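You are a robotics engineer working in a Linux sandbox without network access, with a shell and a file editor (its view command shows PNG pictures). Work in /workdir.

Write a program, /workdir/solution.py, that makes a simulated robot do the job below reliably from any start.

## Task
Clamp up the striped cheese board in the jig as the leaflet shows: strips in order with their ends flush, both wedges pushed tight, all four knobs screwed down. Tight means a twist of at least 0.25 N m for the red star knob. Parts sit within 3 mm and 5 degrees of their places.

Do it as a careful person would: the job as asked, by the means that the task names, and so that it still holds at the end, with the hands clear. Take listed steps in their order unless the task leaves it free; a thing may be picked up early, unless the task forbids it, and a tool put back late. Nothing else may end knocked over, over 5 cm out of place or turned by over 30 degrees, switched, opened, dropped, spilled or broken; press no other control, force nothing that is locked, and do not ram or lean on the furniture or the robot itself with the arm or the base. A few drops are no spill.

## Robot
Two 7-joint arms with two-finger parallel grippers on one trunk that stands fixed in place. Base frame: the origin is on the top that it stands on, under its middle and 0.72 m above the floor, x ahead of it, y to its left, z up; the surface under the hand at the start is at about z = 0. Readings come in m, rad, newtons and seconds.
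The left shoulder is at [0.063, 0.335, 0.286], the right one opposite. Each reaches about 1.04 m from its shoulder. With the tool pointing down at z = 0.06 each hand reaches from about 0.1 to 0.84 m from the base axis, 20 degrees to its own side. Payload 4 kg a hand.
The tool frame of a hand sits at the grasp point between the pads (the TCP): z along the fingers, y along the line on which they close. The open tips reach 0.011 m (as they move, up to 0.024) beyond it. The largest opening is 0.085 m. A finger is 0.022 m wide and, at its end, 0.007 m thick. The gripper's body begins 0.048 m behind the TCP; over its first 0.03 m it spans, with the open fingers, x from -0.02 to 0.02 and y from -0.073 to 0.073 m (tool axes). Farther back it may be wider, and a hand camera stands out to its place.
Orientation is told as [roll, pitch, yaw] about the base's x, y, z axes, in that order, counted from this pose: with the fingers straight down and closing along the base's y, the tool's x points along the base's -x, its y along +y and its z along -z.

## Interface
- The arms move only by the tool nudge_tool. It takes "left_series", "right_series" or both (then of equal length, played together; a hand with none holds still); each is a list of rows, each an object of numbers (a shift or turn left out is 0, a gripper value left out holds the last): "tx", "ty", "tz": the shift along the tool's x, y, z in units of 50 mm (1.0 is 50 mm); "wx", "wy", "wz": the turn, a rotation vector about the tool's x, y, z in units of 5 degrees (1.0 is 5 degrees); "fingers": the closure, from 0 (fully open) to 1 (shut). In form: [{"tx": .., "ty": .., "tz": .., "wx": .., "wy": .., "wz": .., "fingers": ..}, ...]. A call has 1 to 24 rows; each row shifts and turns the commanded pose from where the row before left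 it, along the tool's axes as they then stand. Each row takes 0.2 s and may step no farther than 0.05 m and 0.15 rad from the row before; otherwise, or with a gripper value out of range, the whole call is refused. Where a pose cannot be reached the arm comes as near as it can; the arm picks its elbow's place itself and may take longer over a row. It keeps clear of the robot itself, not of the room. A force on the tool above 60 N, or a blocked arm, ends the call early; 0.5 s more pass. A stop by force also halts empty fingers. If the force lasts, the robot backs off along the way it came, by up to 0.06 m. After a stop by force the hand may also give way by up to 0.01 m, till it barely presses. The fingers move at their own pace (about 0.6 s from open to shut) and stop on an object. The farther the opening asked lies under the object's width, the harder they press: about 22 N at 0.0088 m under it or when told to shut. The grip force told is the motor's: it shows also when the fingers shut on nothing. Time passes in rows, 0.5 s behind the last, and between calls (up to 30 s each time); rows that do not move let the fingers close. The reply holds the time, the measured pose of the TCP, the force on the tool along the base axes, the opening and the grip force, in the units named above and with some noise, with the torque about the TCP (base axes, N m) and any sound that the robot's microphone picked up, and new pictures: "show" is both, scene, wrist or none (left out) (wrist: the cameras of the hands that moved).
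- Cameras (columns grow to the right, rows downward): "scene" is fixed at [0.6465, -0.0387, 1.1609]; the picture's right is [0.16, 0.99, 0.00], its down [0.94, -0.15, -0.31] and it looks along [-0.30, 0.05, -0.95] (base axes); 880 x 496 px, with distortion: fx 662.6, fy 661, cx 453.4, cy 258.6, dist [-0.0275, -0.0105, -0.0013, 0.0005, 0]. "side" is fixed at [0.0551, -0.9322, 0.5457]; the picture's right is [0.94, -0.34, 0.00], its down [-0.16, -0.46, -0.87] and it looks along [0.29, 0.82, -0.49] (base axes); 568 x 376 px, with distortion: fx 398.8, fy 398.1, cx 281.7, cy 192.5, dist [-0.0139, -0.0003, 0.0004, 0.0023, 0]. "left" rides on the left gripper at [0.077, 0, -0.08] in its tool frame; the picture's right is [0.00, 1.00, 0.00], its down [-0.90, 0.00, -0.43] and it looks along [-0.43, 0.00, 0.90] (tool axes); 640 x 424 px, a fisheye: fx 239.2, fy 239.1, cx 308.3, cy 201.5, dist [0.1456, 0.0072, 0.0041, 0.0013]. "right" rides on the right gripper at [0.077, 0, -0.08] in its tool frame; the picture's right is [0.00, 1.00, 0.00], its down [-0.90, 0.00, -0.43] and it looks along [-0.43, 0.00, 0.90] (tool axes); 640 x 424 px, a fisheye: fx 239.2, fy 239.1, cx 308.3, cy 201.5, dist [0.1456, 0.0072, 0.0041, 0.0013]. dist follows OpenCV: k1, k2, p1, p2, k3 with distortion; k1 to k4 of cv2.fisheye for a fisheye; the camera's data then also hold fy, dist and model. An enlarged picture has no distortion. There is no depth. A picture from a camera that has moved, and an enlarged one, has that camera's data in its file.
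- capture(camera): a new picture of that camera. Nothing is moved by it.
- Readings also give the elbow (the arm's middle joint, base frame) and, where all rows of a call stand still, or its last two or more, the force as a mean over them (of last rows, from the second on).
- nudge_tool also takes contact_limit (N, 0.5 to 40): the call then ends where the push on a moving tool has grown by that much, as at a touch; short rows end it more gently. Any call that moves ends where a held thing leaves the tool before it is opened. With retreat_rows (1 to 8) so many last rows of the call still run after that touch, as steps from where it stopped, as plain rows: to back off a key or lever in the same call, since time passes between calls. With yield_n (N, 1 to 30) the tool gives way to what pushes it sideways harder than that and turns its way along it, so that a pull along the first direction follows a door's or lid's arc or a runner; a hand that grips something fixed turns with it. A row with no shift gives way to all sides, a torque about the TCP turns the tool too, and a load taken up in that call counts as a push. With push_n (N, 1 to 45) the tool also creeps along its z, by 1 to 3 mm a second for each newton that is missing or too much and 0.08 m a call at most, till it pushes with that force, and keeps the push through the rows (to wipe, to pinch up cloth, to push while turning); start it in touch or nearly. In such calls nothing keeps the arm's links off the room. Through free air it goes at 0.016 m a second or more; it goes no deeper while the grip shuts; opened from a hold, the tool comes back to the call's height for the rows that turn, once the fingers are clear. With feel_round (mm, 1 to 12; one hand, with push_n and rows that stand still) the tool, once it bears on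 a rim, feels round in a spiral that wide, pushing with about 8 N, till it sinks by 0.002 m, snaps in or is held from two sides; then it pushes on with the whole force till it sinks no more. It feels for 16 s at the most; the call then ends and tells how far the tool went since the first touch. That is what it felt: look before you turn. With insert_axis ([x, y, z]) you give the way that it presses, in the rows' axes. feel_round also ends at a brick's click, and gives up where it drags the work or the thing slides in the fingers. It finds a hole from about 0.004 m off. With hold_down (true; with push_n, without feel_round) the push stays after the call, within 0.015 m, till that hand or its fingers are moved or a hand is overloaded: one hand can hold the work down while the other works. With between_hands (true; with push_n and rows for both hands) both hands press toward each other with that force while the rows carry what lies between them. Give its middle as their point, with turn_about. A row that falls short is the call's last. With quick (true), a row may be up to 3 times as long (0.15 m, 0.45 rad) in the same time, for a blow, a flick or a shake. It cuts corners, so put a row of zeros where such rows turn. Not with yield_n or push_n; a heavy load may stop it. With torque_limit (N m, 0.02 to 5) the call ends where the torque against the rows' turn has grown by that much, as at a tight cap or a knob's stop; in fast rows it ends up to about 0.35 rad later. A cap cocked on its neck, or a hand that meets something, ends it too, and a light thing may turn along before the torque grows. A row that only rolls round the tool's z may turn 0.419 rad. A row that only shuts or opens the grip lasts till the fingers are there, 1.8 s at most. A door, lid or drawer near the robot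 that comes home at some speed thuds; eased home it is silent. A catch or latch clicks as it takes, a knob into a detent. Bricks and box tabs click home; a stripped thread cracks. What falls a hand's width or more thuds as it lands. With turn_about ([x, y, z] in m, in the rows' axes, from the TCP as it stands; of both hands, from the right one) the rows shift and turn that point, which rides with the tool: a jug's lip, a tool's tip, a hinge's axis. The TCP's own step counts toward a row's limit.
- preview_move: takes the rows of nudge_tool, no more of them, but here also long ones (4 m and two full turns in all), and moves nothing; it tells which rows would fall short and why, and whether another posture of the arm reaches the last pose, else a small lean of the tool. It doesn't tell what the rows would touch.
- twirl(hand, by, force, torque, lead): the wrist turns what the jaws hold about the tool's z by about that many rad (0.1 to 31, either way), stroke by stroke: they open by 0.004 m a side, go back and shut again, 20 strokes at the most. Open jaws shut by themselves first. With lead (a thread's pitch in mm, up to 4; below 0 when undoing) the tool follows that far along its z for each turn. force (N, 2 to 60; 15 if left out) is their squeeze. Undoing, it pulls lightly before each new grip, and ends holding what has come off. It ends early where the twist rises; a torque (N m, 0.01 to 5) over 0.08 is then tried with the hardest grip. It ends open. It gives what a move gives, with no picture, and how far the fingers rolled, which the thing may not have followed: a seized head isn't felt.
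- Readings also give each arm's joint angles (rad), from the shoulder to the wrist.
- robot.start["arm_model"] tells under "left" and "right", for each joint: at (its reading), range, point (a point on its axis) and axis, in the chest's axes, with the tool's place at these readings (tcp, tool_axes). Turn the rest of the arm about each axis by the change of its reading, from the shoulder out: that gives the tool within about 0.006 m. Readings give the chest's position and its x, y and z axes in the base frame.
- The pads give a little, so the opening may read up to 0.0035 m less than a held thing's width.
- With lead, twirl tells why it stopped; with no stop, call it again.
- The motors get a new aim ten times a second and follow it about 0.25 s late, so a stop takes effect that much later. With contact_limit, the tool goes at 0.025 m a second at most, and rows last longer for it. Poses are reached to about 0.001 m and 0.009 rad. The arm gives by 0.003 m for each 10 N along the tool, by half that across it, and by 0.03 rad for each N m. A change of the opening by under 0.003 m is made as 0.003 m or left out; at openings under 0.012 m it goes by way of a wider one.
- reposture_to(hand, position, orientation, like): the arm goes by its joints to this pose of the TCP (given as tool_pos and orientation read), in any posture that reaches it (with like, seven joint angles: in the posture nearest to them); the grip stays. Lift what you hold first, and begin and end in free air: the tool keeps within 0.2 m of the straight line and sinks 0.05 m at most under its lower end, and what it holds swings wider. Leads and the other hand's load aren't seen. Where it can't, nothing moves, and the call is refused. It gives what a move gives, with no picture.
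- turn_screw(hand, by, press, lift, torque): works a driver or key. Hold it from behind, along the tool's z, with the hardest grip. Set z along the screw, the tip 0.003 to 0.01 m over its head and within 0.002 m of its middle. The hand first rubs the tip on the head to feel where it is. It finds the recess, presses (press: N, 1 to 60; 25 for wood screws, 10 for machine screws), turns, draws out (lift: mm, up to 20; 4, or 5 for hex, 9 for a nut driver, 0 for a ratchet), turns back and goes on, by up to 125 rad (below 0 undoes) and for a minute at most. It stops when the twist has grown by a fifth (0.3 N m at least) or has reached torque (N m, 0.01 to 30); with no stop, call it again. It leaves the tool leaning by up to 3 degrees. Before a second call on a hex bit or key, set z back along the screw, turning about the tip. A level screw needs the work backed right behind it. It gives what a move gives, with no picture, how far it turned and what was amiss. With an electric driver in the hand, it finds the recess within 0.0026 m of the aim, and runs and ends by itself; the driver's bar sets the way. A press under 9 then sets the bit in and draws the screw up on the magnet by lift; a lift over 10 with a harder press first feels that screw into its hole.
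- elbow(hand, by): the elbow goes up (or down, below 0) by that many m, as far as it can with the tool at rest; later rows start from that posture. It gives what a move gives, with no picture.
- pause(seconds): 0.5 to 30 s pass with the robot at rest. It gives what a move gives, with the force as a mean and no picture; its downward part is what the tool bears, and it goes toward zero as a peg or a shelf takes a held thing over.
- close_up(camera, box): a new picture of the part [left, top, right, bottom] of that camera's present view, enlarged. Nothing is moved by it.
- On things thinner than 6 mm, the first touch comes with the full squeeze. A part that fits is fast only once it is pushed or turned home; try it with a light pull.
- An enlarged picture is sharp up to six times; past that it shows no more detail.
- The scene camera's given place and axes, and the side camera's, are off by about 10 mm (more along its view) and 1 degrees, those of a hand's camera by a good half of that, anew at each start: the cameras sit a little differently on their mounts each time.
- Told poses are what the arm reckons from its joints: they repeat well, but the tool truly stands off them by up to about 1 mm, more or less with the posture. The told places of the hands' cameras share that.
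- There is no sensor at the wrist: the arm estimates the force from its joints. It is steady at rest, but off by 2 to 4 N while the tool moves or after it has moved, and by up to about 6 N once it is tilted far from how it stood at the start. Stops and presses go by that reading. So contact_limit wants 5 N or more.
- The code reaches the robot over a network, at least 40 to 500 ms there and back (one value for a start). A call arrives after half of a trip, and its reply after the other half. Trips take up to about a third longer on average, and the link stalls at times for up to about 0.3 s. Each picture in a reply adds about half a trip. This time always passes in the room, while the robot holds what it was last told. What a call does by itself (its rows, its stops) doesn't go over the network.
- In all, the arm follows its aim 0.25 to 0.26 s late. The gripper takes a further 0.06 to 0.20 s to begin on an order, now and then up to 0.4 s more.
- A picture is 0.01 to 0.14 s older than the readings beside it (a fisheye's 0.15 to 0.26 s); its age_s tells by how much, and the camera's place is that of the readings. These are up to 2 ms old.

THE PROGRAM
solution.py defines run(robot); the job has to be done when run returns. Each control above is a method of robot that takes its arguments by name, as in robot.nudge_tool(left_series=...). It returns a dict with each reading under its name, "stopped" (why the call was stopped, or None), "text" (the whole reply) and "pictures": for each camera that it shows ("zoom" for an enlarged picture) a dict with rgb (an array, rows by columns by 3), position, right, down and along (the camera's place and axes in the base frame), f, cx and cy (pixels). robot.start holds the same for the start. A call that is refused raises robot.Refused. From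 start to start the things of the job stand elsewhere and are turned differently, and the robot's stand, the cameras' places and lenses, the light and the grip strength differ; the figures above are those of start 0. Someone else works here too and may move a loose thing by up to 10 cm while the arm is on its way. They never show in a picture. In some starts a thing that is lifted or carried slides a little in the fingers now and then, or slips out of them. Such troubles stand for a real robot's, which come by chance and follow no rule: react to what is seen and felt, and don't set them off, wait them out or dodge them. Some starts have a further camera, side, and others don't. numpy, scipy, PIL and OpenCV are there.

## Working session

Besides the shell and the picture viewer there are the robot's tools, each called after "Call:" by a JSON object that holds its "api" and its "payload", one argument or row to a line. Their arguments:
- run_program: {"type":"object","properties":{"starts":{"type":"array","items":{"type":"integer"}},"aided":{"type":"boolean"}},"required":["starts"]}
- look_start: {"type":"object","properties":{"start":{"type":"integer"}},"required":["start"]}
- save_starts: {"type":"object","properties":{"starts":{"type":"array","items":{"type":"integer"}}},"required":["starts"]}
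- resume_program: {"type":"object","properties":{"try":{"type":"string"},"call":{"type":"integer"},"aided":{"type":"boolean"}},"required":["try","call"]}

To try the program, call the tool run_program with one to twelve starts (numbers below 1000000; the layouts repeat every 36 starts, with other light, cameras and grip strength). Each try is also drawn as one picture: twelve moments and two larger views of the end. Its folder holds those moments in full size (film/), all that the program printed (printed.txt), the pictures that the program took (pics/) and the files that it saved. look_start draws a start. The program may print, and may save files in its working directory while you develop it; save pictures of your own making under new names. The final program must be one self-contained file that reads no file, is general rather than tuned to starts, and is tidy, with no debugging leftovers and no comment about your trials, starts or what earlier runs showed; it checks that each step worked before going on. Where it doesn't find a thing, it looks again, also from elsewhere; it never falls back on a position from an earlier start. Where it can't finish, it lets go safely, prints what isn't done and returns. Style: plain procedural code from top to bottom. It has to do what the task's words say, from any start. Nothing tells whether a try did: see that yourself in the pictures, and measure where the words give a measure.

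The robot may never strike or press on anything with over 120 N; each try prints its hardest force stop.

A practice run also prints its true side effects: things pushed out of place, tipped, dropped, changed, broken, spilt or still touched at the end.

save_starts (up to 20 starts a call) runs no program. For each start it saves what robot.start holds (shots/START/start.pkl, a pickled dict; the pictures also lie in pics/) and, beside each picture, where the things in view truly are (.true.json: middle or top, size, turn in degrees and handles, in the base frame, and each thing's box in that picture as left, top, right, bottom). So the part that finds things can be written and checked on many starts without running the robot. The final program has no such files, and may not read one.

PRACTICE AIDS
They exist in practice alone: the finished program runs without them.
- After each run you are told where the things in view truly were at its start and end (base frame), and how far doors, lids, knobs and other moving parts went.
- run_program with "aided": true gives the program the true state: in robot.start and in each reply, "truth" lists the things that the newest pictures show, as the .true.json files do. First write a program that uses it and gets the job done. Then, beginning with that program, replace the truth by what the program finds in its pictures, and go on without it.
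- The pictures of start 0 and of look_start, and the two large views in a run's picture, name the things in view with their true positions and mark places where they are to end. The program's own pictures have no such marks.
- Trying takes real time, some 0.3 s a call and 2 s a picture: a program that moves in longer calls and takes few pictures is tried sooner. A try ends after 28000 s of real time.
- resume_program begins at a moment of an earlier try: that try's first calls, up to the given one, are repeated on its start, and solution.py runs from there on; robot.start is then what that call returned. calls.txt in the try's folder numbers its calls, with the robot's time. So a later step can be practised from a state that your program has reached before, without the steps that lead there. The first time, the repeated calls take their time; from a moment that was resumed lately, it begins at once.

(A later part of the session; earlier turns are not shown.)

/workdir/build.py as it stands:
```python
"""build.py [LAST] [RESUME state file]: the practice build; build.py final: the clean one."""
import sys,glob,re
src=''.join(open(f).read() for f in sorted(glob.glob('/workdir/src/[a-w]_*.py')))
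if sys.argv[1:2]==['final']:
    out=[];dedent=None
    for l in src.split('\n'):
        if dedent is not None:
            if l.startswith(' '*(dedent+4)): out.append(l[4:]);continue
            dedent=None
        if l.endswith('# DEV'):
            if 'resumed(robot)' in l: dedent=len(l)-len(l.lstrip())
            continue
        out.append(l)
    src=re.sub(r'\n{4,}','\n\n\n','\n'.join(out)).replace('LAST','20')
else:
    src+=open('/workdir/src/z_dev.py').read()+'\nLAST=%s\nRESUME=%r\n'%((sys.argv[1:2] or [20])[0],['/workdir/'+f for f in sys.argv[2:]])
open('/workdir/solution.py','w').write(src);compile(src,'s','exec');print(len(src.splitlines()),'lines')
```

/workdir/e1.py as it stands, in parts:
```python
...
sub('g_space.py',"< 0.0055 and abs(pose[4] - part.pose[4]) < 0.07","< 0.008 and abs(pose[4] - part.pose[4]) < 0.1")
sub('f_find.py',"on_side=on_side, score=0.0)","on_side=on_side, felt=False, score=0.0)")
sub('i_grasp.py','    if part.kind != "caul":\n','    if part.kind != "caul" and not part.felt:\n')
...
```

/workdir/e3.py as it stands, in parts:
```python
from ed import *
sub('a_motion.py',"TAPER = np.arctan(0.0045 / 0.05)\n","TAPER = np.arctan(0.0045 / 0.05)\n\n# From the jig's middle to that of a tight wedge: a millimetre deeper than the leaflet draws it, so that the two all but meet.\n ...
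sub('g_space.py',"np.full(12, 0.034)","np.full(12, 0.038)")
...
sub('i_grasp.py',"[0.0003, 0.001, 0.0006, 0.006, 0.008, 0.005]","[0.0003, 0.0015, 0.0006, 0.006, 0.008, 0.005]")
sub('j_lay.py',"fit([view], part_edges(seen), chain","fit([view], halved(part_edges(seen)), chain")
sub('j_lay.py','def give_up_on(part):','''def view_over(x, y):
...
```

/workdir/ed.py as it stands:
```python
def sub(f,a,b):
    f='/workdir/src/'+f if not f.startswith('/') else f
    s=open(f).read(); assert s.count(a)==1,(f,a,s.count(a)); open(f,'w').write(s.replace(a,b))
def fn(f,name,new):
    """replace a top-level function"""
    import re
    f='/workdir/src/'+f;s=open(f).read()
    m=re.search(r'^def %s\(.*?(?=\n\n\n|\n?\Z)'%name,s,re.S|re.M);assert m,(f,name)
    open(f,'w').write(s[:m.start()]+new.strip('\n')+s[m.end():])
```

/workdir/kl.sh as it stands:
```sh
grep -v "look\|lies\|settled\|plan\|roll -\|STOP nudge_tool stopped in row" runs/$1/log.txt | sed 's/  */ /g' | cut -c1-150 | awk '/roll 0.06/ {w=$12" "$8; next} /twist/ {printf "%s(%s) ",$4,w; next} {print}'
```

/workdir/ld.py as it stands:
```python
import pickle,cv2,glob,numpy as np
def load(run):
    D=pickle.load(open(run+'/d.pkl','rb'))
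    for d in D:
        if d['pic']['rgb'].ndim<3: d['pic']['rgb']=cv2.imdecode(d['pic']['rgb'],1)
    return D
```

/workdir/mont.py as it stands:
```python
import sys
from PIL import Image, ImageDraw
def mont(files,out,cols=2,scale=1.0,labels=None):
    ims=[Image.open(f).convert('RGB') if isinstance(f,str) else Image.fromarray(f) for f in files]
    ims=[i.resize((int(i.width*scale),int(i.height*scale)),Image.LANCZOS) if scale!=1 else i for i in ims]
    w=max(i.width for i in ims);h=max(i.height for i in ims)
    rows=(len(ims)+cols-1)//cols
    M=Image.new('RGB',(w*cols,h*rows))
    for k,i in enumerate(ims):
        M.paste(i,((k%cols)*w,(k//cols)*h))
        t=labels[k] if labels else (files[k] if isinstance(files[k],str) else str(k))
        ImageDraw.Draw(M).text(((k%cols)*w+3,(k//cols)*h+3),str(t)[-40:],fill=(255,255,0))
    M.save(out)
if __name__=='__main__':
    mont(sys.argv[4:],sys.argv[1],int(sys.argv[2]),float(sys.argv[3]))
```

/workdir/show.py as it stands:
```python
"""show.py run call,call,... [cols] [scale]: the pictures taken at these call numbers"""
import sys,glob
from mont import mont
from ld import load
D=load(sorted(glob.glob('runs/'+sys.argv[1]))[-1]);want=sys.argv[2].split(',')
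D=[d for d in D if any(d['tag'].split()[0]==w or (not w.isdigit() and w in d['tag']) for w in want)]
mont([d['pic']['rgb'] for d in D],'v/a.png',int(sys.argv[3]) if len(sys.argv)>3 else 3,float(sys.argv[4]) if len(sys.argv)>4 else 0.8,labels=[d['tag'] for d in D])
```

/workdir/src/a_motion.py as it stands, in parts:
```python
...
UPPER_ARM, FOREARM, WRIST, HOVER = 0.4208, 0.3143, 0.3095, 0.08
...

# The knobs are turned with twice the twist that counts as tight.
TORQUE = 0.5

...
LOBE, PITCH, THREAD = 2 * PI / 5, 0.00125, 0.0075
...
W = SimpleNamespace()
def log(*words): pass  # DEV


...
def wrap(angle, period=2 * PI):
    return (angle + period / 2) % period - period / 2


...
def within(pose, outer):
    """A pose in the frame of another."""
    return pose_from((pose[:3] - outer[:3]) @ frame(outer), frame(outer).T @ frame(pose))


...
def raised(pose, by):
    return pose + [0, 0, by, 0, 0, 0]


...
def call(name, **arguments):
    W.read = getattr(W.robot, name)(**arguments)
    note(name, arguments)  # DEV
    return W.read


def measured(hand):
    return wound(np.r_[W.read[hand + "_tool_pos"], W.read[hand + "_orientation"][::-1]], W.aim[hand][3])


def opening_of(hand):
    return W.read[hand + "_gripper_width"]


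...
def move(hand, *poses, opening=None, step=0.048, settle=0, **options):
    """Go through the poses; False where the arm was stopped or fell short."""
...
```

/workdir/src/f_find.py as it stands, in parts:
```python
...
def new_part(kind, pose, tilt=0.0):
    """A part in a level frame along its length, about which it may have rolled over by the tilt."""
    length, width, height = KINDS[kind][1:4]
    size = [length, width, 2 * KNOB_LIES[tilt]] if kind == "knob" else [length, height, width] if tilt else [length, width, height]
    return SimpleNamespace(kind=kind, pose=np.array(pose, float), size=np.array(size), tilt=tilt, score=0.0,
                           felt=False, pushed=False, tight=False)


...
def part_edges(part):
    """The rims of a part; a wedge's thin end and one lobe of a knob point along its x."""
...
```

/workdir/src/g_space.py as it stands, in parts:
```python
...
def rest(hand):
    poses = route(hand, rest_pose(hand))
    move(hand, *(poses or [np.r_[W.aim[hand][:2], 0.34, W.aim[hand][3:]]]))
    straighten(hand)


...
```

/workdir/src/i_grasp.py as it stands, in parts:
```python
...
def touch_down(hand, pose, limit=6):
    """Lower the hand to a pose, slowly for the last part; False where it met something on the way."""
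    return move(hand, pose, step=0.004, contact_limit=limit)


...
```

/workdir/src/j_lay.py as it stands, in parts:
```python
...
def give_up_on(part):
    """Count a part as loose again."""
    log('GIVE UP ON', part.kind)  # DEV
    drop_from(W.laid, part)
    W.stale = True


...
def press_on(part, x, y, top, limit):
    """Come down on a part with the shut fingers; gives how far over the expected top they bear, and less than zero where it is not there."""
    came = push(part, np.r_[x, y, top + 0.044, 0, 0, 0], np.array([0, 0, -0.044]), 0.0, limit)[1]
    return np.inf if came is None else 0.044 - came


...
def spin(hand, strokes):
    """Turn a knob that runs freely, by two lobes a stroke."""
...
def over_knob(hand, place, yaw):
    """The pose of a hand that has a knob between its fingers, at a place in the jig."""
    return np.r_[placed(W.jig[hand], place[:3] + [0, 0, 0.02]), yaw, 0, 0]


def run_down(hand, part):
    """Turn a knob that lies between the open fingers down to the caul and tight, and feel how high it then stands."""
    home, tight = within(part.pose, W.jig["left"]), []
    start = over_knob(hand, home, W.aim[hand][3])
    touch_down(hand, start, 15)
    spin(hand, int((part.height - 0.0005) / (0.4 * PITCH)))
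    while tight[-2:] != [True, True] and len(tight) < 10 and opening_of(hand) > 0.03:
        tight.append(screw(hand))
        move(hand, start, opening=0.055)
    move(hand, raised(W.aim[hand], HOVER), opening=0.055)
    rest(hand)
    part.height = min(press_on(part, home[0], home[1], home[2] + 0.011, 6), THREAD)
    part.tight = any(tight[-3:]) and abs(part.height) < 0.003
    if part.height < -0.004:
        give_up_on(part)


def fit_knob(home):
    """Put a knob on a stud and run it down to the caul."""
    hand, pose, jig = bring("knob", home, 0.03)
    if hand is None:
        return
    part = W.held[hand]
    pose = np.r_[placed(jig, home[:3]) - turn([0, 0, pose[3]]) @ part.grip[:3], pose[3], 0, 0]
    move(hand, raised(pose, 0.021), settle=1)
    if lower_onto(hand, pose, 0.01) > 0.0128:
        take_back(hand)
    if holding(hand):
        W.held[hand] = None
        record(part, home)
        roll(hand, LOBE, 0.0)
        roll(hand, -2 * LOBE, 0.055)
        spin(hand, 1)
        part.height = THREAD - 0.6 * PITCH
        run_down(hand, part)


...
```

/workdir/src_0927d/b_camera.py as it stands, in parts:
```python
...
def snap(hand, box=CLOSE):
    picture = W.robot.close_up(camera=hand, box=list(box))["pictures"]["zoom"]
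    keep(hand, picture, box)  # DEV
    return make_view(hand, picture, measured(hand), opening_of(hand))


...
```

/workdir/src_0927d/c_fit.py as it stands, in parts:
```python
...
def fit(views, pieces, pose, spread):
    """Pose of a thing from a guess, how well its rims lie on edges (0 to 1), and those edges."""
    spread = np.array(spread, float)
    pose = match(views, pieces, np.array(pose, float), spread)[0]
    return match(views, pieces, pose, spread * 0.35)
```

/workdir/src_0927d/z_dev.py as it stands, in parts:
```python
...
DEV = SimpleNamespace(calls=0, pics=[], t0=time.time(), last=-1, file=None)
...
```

Call:
{"api": "resume_program", "payload": {
  "try": "033_start38",
  "call": 510
}}

```text
start 38: the program ran to its end; ended at 1295 s after 146 calls; force stops 0; side effects: none; picture: runs/036_start38/film.png
truly, at the start (base frame, m): walnut strip middle [0.253, 0.355, 0.014], turned -81.0 degrees; maple strip middle [0.272, -0.163, 0.015], turned 86.0 degrees; padauk strip middle [0.336, 0.31, 0.016], turned -89.0 degrees; maple strip middle [0.469, -0.463, 0.01], turned 179.0 degrees; walnut strip middle [0.467, 0.417, 0.01], turned -165.0 degrees; cherry strip middle [0.342, -0.213, 0.016], turned -92.0 degrees; walnut strip middle [0.327, 0.216, 0.016], turned -98.0 degrees; maple strip middle [0.33, 0.422, 0.016], turned -88.0 degrees; padauk strip middle [0.315, -0.456, 0.014], turned -102.0 degrees; maple strip middle [0.346, 0.269, 0.016], turned -92.0 degrees; walnut strip middle [0.255, -0.28, 0.014], turned -90.0 degrees; pressure bar middle [0.341, -0.377, 0.015], turned -71.0 degrees; yellow wedge middle [0.62, -0.344, 0.016], turned -160.0 degrees; clamping caul middle [0.496, 0.008, 0.012], turned -91.0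 degrees; yellow wedge middle [0.604, -0.237, 0.016], turned -166.0 degrees; clamping caul middle [0.524, -0.339, 0.012], turned -85.0 degrees
truly, at the end (base frame, m): walnut strip middle [0.348, -0.035, 0.028], turned -90.0 degrees; maple strip middle [0.348, -0.02, 0.028], turned -90.0 degrees; padauk strip middle [0.348, -0.006, 0.028], turned -90.0 degrees; maple strip middle [0.348, 0.11, 0.028], turned -90.0 degrees; walnut strip middle [0.348, 0.067, 0.028], turned -90.0 degrees; cherry strip middle [0.347, 0.045, 0.028], turned 90.0 degrees; walnut strip middle [0.348, 0.125, 0.028], turned -90.0 degrees; maple strip middle [0.348, 0.008, 0.028], turned -90.0 degrees; padauk strip middle [0.348, 0.096, 0.028], turned -90.0 degrees; maple strip middle [0.348, 0.082, 0.028], turned -90.0 degrees; walnut strip middle [0.348, 0.023, 0.028], turned -90.0 degrees; pressure bar middle [0.347, -0.051, 0.027], turned -90.0 degrees; yellow wedge middle [0.322, -0.068, 0.034], turned -84.0 degrees; clamping caul middle [0.283, 0.021, 0.049], turned -90.0 degrees; yellow wedge middle [0.374, -0.068, 0.034], turned 85.0 degrees; clamping caul middle [0.414, 0.02, 0.049], turned 90.0 degrees
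resumed /033_start38/state_510.pkl 1.6
Not done: knob 3, knob 4, tightening knob 2
time 1295 real 803 2 surveys
```

```bash
cd /workdir; sh kl.sh 036_start38 | cut -c1-200; grep twirl runs/036_start38/log.txt | sed 's/  */ /g' | cut -c100-250
```

```text
510 787s == CHECKPOINT 16 real 1 [0.04 0.05]
516 796s grip knob 36.4 for 36.5 20.0 [-0.377 -0.256 -0.489 1.685 -4. 2. ]
520 802s in hand knob [-1.2 -1.1 1.3 5.8 43. 0.4] 0.59 [-2.3 -1.1 2.3 9.2 62.5 0.2] 0.61
520 802s jig in view [ 0.349 0.029 -0.276 -0.073 -0.009 -0.023] 0.47
522 804s onto [ 0.2 -0.2 8.2 2. 1. -3. ] [-0.3, -0.3, 0.9]
552 889s twirl ['fingers rolled: 1.257', 'strokes: 2'] [ 66.2 135.3 91.8] -3.77 0.054 [0.099, 0.258]
554 899s twirl ['fingers rolled: 1.257', 'strokes: 2'] [ 66. 135. 92.] -3.77 0.054 [0.0, 0.178]
556 908s twirl ['fingers rolled: 1.257', 'strokes: 2'] [ 66.7 134.6 92.3] -3.77 0.054 [-0.07, 0.119]
558 919s twirl ['fingers rolled: 1.257', 'strokes: 2'] [ 68.2 134.4 92.3] -3.77 0.0543 [-0.131, 0.098]
['fingers() 562 946s twirl ['fingers rolled: 1.257', 'strokes: 2'] [ 66.6 134.7 92.5] -3.77 0.0528 [-0.127, 0.072]
564 956s twirl ['fingers rolled: 1.257', 'strokes: 2'] [ 65.4 133.7 92.3] -3.77 0.0536 [-0.131, 0.065]
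['fingers() 568 985s twirl ['fingers rolled: 1.257', 'strokes: 2'] [ 65.2 135.1 92.2] -3.77 0.054 [-0.138, 0.063]
570 1004s twirl ['fingers rolled: 1.257', 'strokes: 2'] [ 65. 135.7 92.9] -3.34 0.0536 [-0.019, -0.274]
574 1014s push left [ 0.066 0.136 0.151 3.142 -0. 0. ] cost 1.12
579 1024s pushed 43.4 of 44.0 [-1.0, 0.3, 1.9] True
581 1026s == CHECKPOINT 17 real 327 [-0.48 0.05]
587 1036s grip knob 36.4 for 36.5 19.9 [-0.441 -0.47 0.112 2.963 -4. 2. ]
591 1042s in hand knob [ -0.7 -0.5 0.9 4.8 23.3 -17.2] 0.56 [ -1.3 -0.2 1.5 12.2 52.3 -17. ] 0.58
591 1042s jig in view [-0.172 0.622 -0.288 0.559 -0.024 -0.106] 0.54
593 1045s onto [-0.4 -1.3 8.5 -1.6 2. 1. ] [0.4, -0.2, 0.7]
623 1130s twirl ['fingers rolled: 1.257', 'strokes: 2'] [ -65.7 -137.2 91.4] -3.77 0.0536 [0.209, -0.328]
625 1140s twirl ['fingers rolled: 1.257', 'strokes: 2'] [ -65.1 -137.5 92.8] -3.77 0.0536 [0.091, -0.408]
627 1149s twirl ['fingers rolled: 1.257', 'strokes: 2'] [ -65.6 -137.2 91.6] -3.77 0.0532 [-0.002, -0.478]
629 1160s twirl ['fingers rolled: 1.257', 'strokes: 2'] [ -66.2 -138.3 93.1] -3.77 0.0532 [-0.072, -0.508]
631 1181s twirl ['fingers rolled: 1.257', 'strokes: 3'] [ -65.9 -138.3 90.5] -3.79 0.0524 [-0.112, -0.539]
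633 1191s twirl ['fingers rolled: 1.257', 'strokes: 2'] [ -63.8 -139.2 92.7] -3.78 0.054 [-0.113, -0.548]
635 1210s twirl ['fingers rolled: 1.257', 'strokes: 2'] [ -65.2 -138.2 91.9] -3.75 0.054 [-0.106, -0.576]
637 1220s twirl ['fingers rolled: 1.257', 'strokes: 2'] [ -65.1 -139.2 92.3] -3.77 0.054 [-0.117, -0.553]
639 1240s twirl ['fingers rolled: 1.257', 'strokes: 3'] [ -64.8 -138.1 90.9] -3.9 0.0532 [-0.15, -0.459]
641 1261s twirl ['fingers rolled: 1.257', 'strokes: 3'] [ -65.7 -138.6 90.2] -4.01 0.0536 [-0.18, -0.379]
645 1274s push left [-0.066 -0.136 0.151 3.142 -0. 0. ] cost 1.62
650 1285s pushed 43.7 of 44.0 [0.2, 1.0, 2.0] True
652 1287s == CHECKPOINT 18 real 798 [-0.66 0.05]
]

]
98]
 torque asked for'] [ 66.4 134.4 92.8] -3.35 0.0532 [-0.007, -0.253]
72]
65]
 torque asked for'] [ 66.6 134.5 92.2] -3.49 0.0528 [-0.056, -0.148]
3]
274]
0.328]
0.408]
-0.478]
-0.508]
-0.539]
0.548]
0.576]
0.553]
.459]
0.379]
```

```bash
cd /workdir && cat > e.py <<'EOF'
from ed import *
fn('j_lay.py','roll','''
def roll(hand, angle, step, opening, **options):
    """Set the fingers, then turn the hand about its own axis, clockwise seen from above; False where it was stopped."""
    count = int(abs(angle) / step) + 1
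    rows = [{"fingers": 1 - opening / 0.085}] + [{"wz": float(np.degrees(angle) / 5 / count)} for _ in range(count)]
    stopped = call("nudge_tool", **{hand + "_series": rows}, **options)["stopped"]
    W.aim[hand] = measured(hand) if stopped else W.aim[hand] - [0, 0, 0, angle, 0, 0]
    if stopped or 0 < angle < 2: log('roll %.2f' % angle, stopped and stopped[:40], within(measured(hand), W.jig[hand]) * 1000, opening_of(hand), W.read[hand + '_contact_force'], W.read[hand + '_ft_torque'][2], W.read[hand + '_joint angles'][2::4])  # DEV
    return not stopped
''')
fn('j_lay.py','spin','''
def stroke(hand, angle, step):
    """Grip a knob, turn it, let go and turn back; False where the torque ended the stroke."""
    start = W.aim[hand]
    free = roll(hand, angle, step, 0.0, torque_limit=TORQUE)
    roll(hand, W.aim[hand][3] - start[3], step, 0.055)
    if not free:
        move(hand, start)
    return free
''')
fn('j_lay.py','screw','''
def knob_turn(hand, part):
    """How a knob between the open fingers is turned; not a number where the camera does not make it out."""
    view = snap(hand)
    fits = [fit([view], part_edges(part), part.pose + [0, 0, 0, k * LOBE / 4, 0, 0], [0.002, 0.002, 0.002, 0.15, 0.005, 0.005]) for k in range(4)]
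    pose, quality, _ = max(fits, key=lambda found: found[1])
    log('knob turn %.3f' % wrap(pose[3], LOBE), (pose - part.pose)[:3] * 1000, np.round([f[1] for f in fits], 2))  # DEV
    return pose[3] if quality > 0.25 else np.nan
''')
fn('j_lay.py','run_down','''
def run_down(hand, part):
    """Screw down a knob that lies between the open fingers until it is seen to follow them no more, and feel how high it stands."""
    home = within(part.pose, W.jig["left"])
    touch_down(hand, over_knob(hand, home, W.aim[hand][3]), 15)
    for _ in range(int((part.height - 0.0005) / (0.4 * PITCH))):
        if not stroke(hand, 2 * LOBE, 0.419):
            break
    angles, still = [knob_turn(hand, part)], False
    while not still and len(angles) < 10:
        stroke(hand, 1.5 * LOBE, 0.12)
        angles.append(knob_turn(hand, part))
        still = len(angles) > 2 and np.all(np.abs(wrap(np.diff(angles[-3:]), LOBE)) < 0.2)
    move(hand, raised(W.aim[hand], HOVER))
    rest(hand)
    part.height = min(press_on(part, home[0], home[1], home[2] + 0.011, 6), THREAD)
    part.tight = still and abs(part.height) < 0.003
    if part.height < -0.004:
        give_up_on(part)
''')
sub('j_lay.py','''        roll(hand, LOBE, 0.0)
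        roll(hand, -2 * LOBE, 0.055)
        spin(hand, 1)
''','''        roll(hand, LOBE, 0.2, 0.0)
        roll(hand, -2 * LOBE, 0.2, 0.055)
        stroke(hand, 2 * LOBE, 0.419)
''')
sub('a_motion.py','''# The knobs are turned with twice the twist that counts as tight.
TORQUE = 0.5''','''# A stroke on a knob ends at this twist, which is well over what counts as tight.
TORQUE = 0.6''')
EOF
python e.py && python build.py 18 runs/033_start38/state_510.pkl runs/020_start34/state_452.pkl
```

```text
1972 lines
```

Call:
{"api": "resume_program", "payload": {
  "try": "033_start38",
  "call": 510
}}

```text
start 38: the program ran to its end; ended at 1122 s after 141 calls; force stops 0; side effects: none; picture: runs/037_start38/film.png
truly, at the start (base frame, m): walnut strip middle [0.253, 0.355, 0.014], turned -81.0 degrees; maple strip middle [0.272, -0.163, 0.015], turned 86.0 degrees; padauk strip middle [0.336, 0.31, 0.016], turned -89.0 degrees; maple strip middle [0.469, -0.463, 0.01], turned 179.0 degrees; walnut strip middle [0.467, 0.417, 0.01], turned -165.0 degrees; cherry strip middle [0.342, -0.213, 0.016], turned -92.0 degrees; walnut strip middle [0.327, 0.216, 0.016], turned -98.0 degrees; maple strip middle [0.33, 0.422, 0.016], turned -88.0 degrees; padauk strip middle [0.315, -0.456, 0.014], turned -102.0 degrees; maple strip middle [0.346, 0.269, 0.016], turned -92.0 degrees; walnut strip middle [0.255, -0.28, 0.014], turned -90.0 degrees; pressure bar middle [0.341, -0.377, 0.015], turned -71.0 degrees; yellow wedge middle [0.62, -0.344, 0.016], turned -160.0 degrees; clamping caul middle [0.496, 0.008, 0.012], turned -91.0 degrees; yellow wedge middle [0.604, -0.237, 0.016], turned -166.0 degrees; clamping caul middle [0.524, -0.339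, 0.012], turned -85.0 degrees
truly, at the end (base frame, m): walnut strip middle [0.348, -0.035, 0.028], turned -90.0 degrees; maple strip middle [0.348, -0.02, 0.028], turned -90.0 degrees; padauk strip middle [0.348, -0.006, 0.028], turned -90.0 degrees; maple strip middle [0.348, 0.11, 0.028], turned -90.0 degrees; walnut strip middle [0.348, 0.067, 0.028], turned -90.0 degrees; cherry strip middle [0.348, 0.045, 0.028], turned 90.0 degrees; walnut strip middle [0.348, 0.125, 0.028], turned -90.0 degrees; maple strip middle [0.348, 0.008, 0.028], turned -90.0 degrees; padauk strip middle [0.348, 0.096, 0.028], turned -90.0 degrees; maple strip middle [0.348, 0.082, 0.028], turned -90.0 degrees; walnut strip middle [0.348, 0.023, 0.028], turned -90.0 degrees; pressure bar middle [0.347, -0.051, 0.027], turned -90.0 degrees; yellow wedge middle [0.322, -0.068, 0.034], turned -84.0 degrees; clamping caul middle [0.283, 0.021, 0.049], turned -90.0 degrees; yellow wedge middle [0.374, -0.068, 0.034], turned 85.0 degrees; clamping caul middle [0.414, 0.02, 0.049], turned 90.0 degrees
resumed /033_start38/state_510.pkl 1.6
Not done: knob 3, knob 4
time 1122 real 429 2 surveys
```

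```bash
cd /workdir; sh kl.sh 037_start38 | cut -c1-200; python show.py 037_start38 knob_turn 6 0.5
```

```text
510 787s == CHECKPOINT 16 real 1 [0.04 0.05]
516 797s grip knob 36.4 for 36.5 20.0 [-0.177 0.044 -0.589 1.685 -2. 2. ]
520 802s in hand knob [-1.5 -0.9 1.4 3.2 42.8 -0.4] 0.58 [-2.5 -1. 2.4 5.9 62.1 -1.6] 0.62
520 802s jig in view [ 0.34 0.063 -0.296 0.036 -0.009 -0.026] 0.46
522 804s onto [ 0.2 -0.3 8.3 0.3 0. 4. ] [-0.3, -0.7, 0.9]
523 806s roll 1.26 None [ 66.1 136.1 98. 1250.4 -2. 2. ] 0.0364 [2.3, -0.4, -1.8] 0.05 [-0.651, 0.929]
552 885s knob turn -0.141 [ 0.346 -0.253 0.995] [0.46 0.34 0.35 0.46]
553 889s roll 1.88 None [ 66.3 134.9 91.8 1878.4 2. -2. ] 0.036 [-1.2, -1.7, 1.2] -0.14 [-0.007, 0.801]
555 893s knob turn 0.531 [0.315 1.028 1.604] [0.43 0.44 0.47 0.45]
556 898s roll 1.88 None [ 65.6 134.6 91.6 1885.4 -0. 2. ] 0.036 [0.2, -2.5, 0.2] 0.2 [-0.007, 0.798]
558 903s knob turn -0.117 [ 0.726 0.903 -0.01 ] [0.45 0.45 0.34 0.46]
559 907s roll 1.88 stopped in row 9 (left hand): the torque [ 65.6 134.4 90.6 2977.4 2. 5. ] 0.0345 [-1.1, 0.1, 0.5] -0.16 [0.283, -0.058]
562 910s knob turn -0.446 [0.436 1.37 1.122] [0.45 0.49 0.48 0.48]
563 913s roll 1.88 stopped in row 5 (left hand): the torque [ 66.3 136.3 91. -2720.6 -7. -9. ] 0.0348 [-1.2, 1.1, 1.2] 0.0 [0.436, -0.534]
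566 915s knob turn -0.448 [0.239 0.615 1.299] [0.47 0.47 0.46 0.47]
567 921s roll 1.88 None [ 65.3 135.7 90.5 1887.4 -0. -1. ] 0.036 [-2.2, -1.8, 0.0] 0.2 [-0.035, 0.77]
569 925s knob turn -0.481 [0.367 1.015 1.247] [0.46 0.48 0.48 0.48]
572 932s push left [ 0.066 0.136 0.151 3.142 -0. 0. ] cost 1.12
577 944s pushed 43.4 of 44.0 [-0.8, 0.2, 0.8] True
579 947s == CHECKPOINT 17 real 201 [-0.48 0.05]
585 957s grip knob 36.4 for 36.5 19.3 [-0.247 0.139 -0.488 3.589 -4. 3. ]
589 963s in hand knob [ -1.2 -0.6 1.3 12.4 24.8 -15.8] 0.54 [ -2.1 -0.2 2.4 23.3 65.5 -15.7] 0.56
589 963s jig in view [-0.249 0.427 -0.077 -0.158 -0.016 -0.15 ] 0.57
591 966s onto [-0. -0.9 8.2 1.7 1. -2. ] [0.7, -0.2, 1.4]
592 968s roll 1.26 None [ -66.4 -135.9 98.1 1240.4 -0. -4. ] 0.0364 [1.9, -0.7, -1.9] -0.05 [-0.401, 0.511]
621 1046s knob turn -0.105 [-0.461 1.139 1.499] [0.5 0.38 0.37 0.49]
622 1051s roll 1.88 None [ -66.1 -137.9 91.6 1868.4 5. -2. ] 0.036 [0.5, -3.4, 0.3] 0.05 [0.253, 0.346]
624 1055s knob turn 0.472 [-0.135 0.301 2.35 ] [0.35 0.52 0.5 0.48]
625 1060s roll 1.88 None [ -66.7 -138.5 91.8 1875.4 7. 0. ] 0.036 [-0.8, -5.0, -0.2] 0.16 [0.257, 0.344]
627 1064s knob turn -0.191 [-0.856 -0.306 0.516] [0.5 0.37 0.36 0.49]
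628 1070s roll 1.88 None [ -67.2 -136.9 91.3 1877.4 4. 3. ] 0.0356 [-2.7, -1.5, -0.5] 0.06 [0.253, 0.344]
630 1074s knob turn -0.473 [0.223 0.538 1.279] [0.48 0.49 0.48 0.5 ]
631 1080s roll 1.88 None [ -66.8 -137.5 90.4 1875.4 7. 0. ] 0.036 [-2.6, -4.2, 0.5] -0.01 [0.262, 0.347]
633 1085s knob turn -0.512 [0.242 1.444 1.077] [0.36 0.46 0.51 0.49]
634 1087s roll 1.88 stopped in row 4 (left hand): the torque [ -66. -135.9 91.2 -2752.6 -2. -1. ] 0.0352 [-1.1, -0.5, 0.5] -0.06 [0.689, -1.014]
637 1090s knob turn -0.503 [0.131 0.663 1.805] [0.48 0.42 0.5 0.5 ]
640 1100s push left [-0.066 -0.136 0.151 3.142 -0. 0. ] cost 1.62
645 1112s pushed 43.5 of 44.0 [-0.4, 0.6, 2.1] True
647 1114s == CHECKPOINT 18 real 422 [-0.67 0.05]
```

View /workdir/v/a.png

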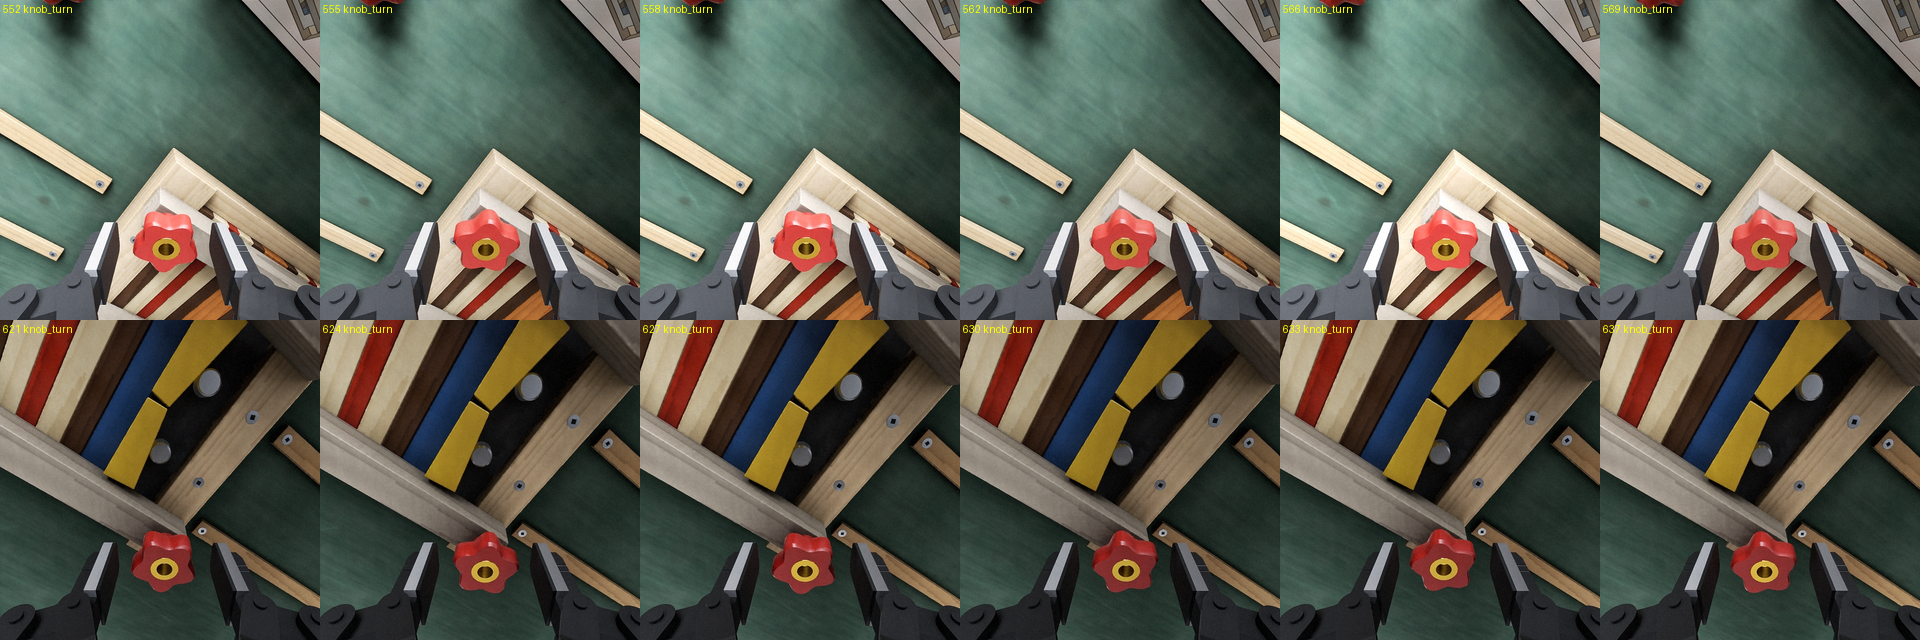

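```bash
cd /workdir && python - <<'EOF'
from ed import *
sub('f_find.py','felt=False, pushed=False, tight=False)','felt=False, pushed=False, tight=False, height=0.0)')
EOF
python build.py 20 && cp -r src src_0927e
```

```text
1972 lines
```

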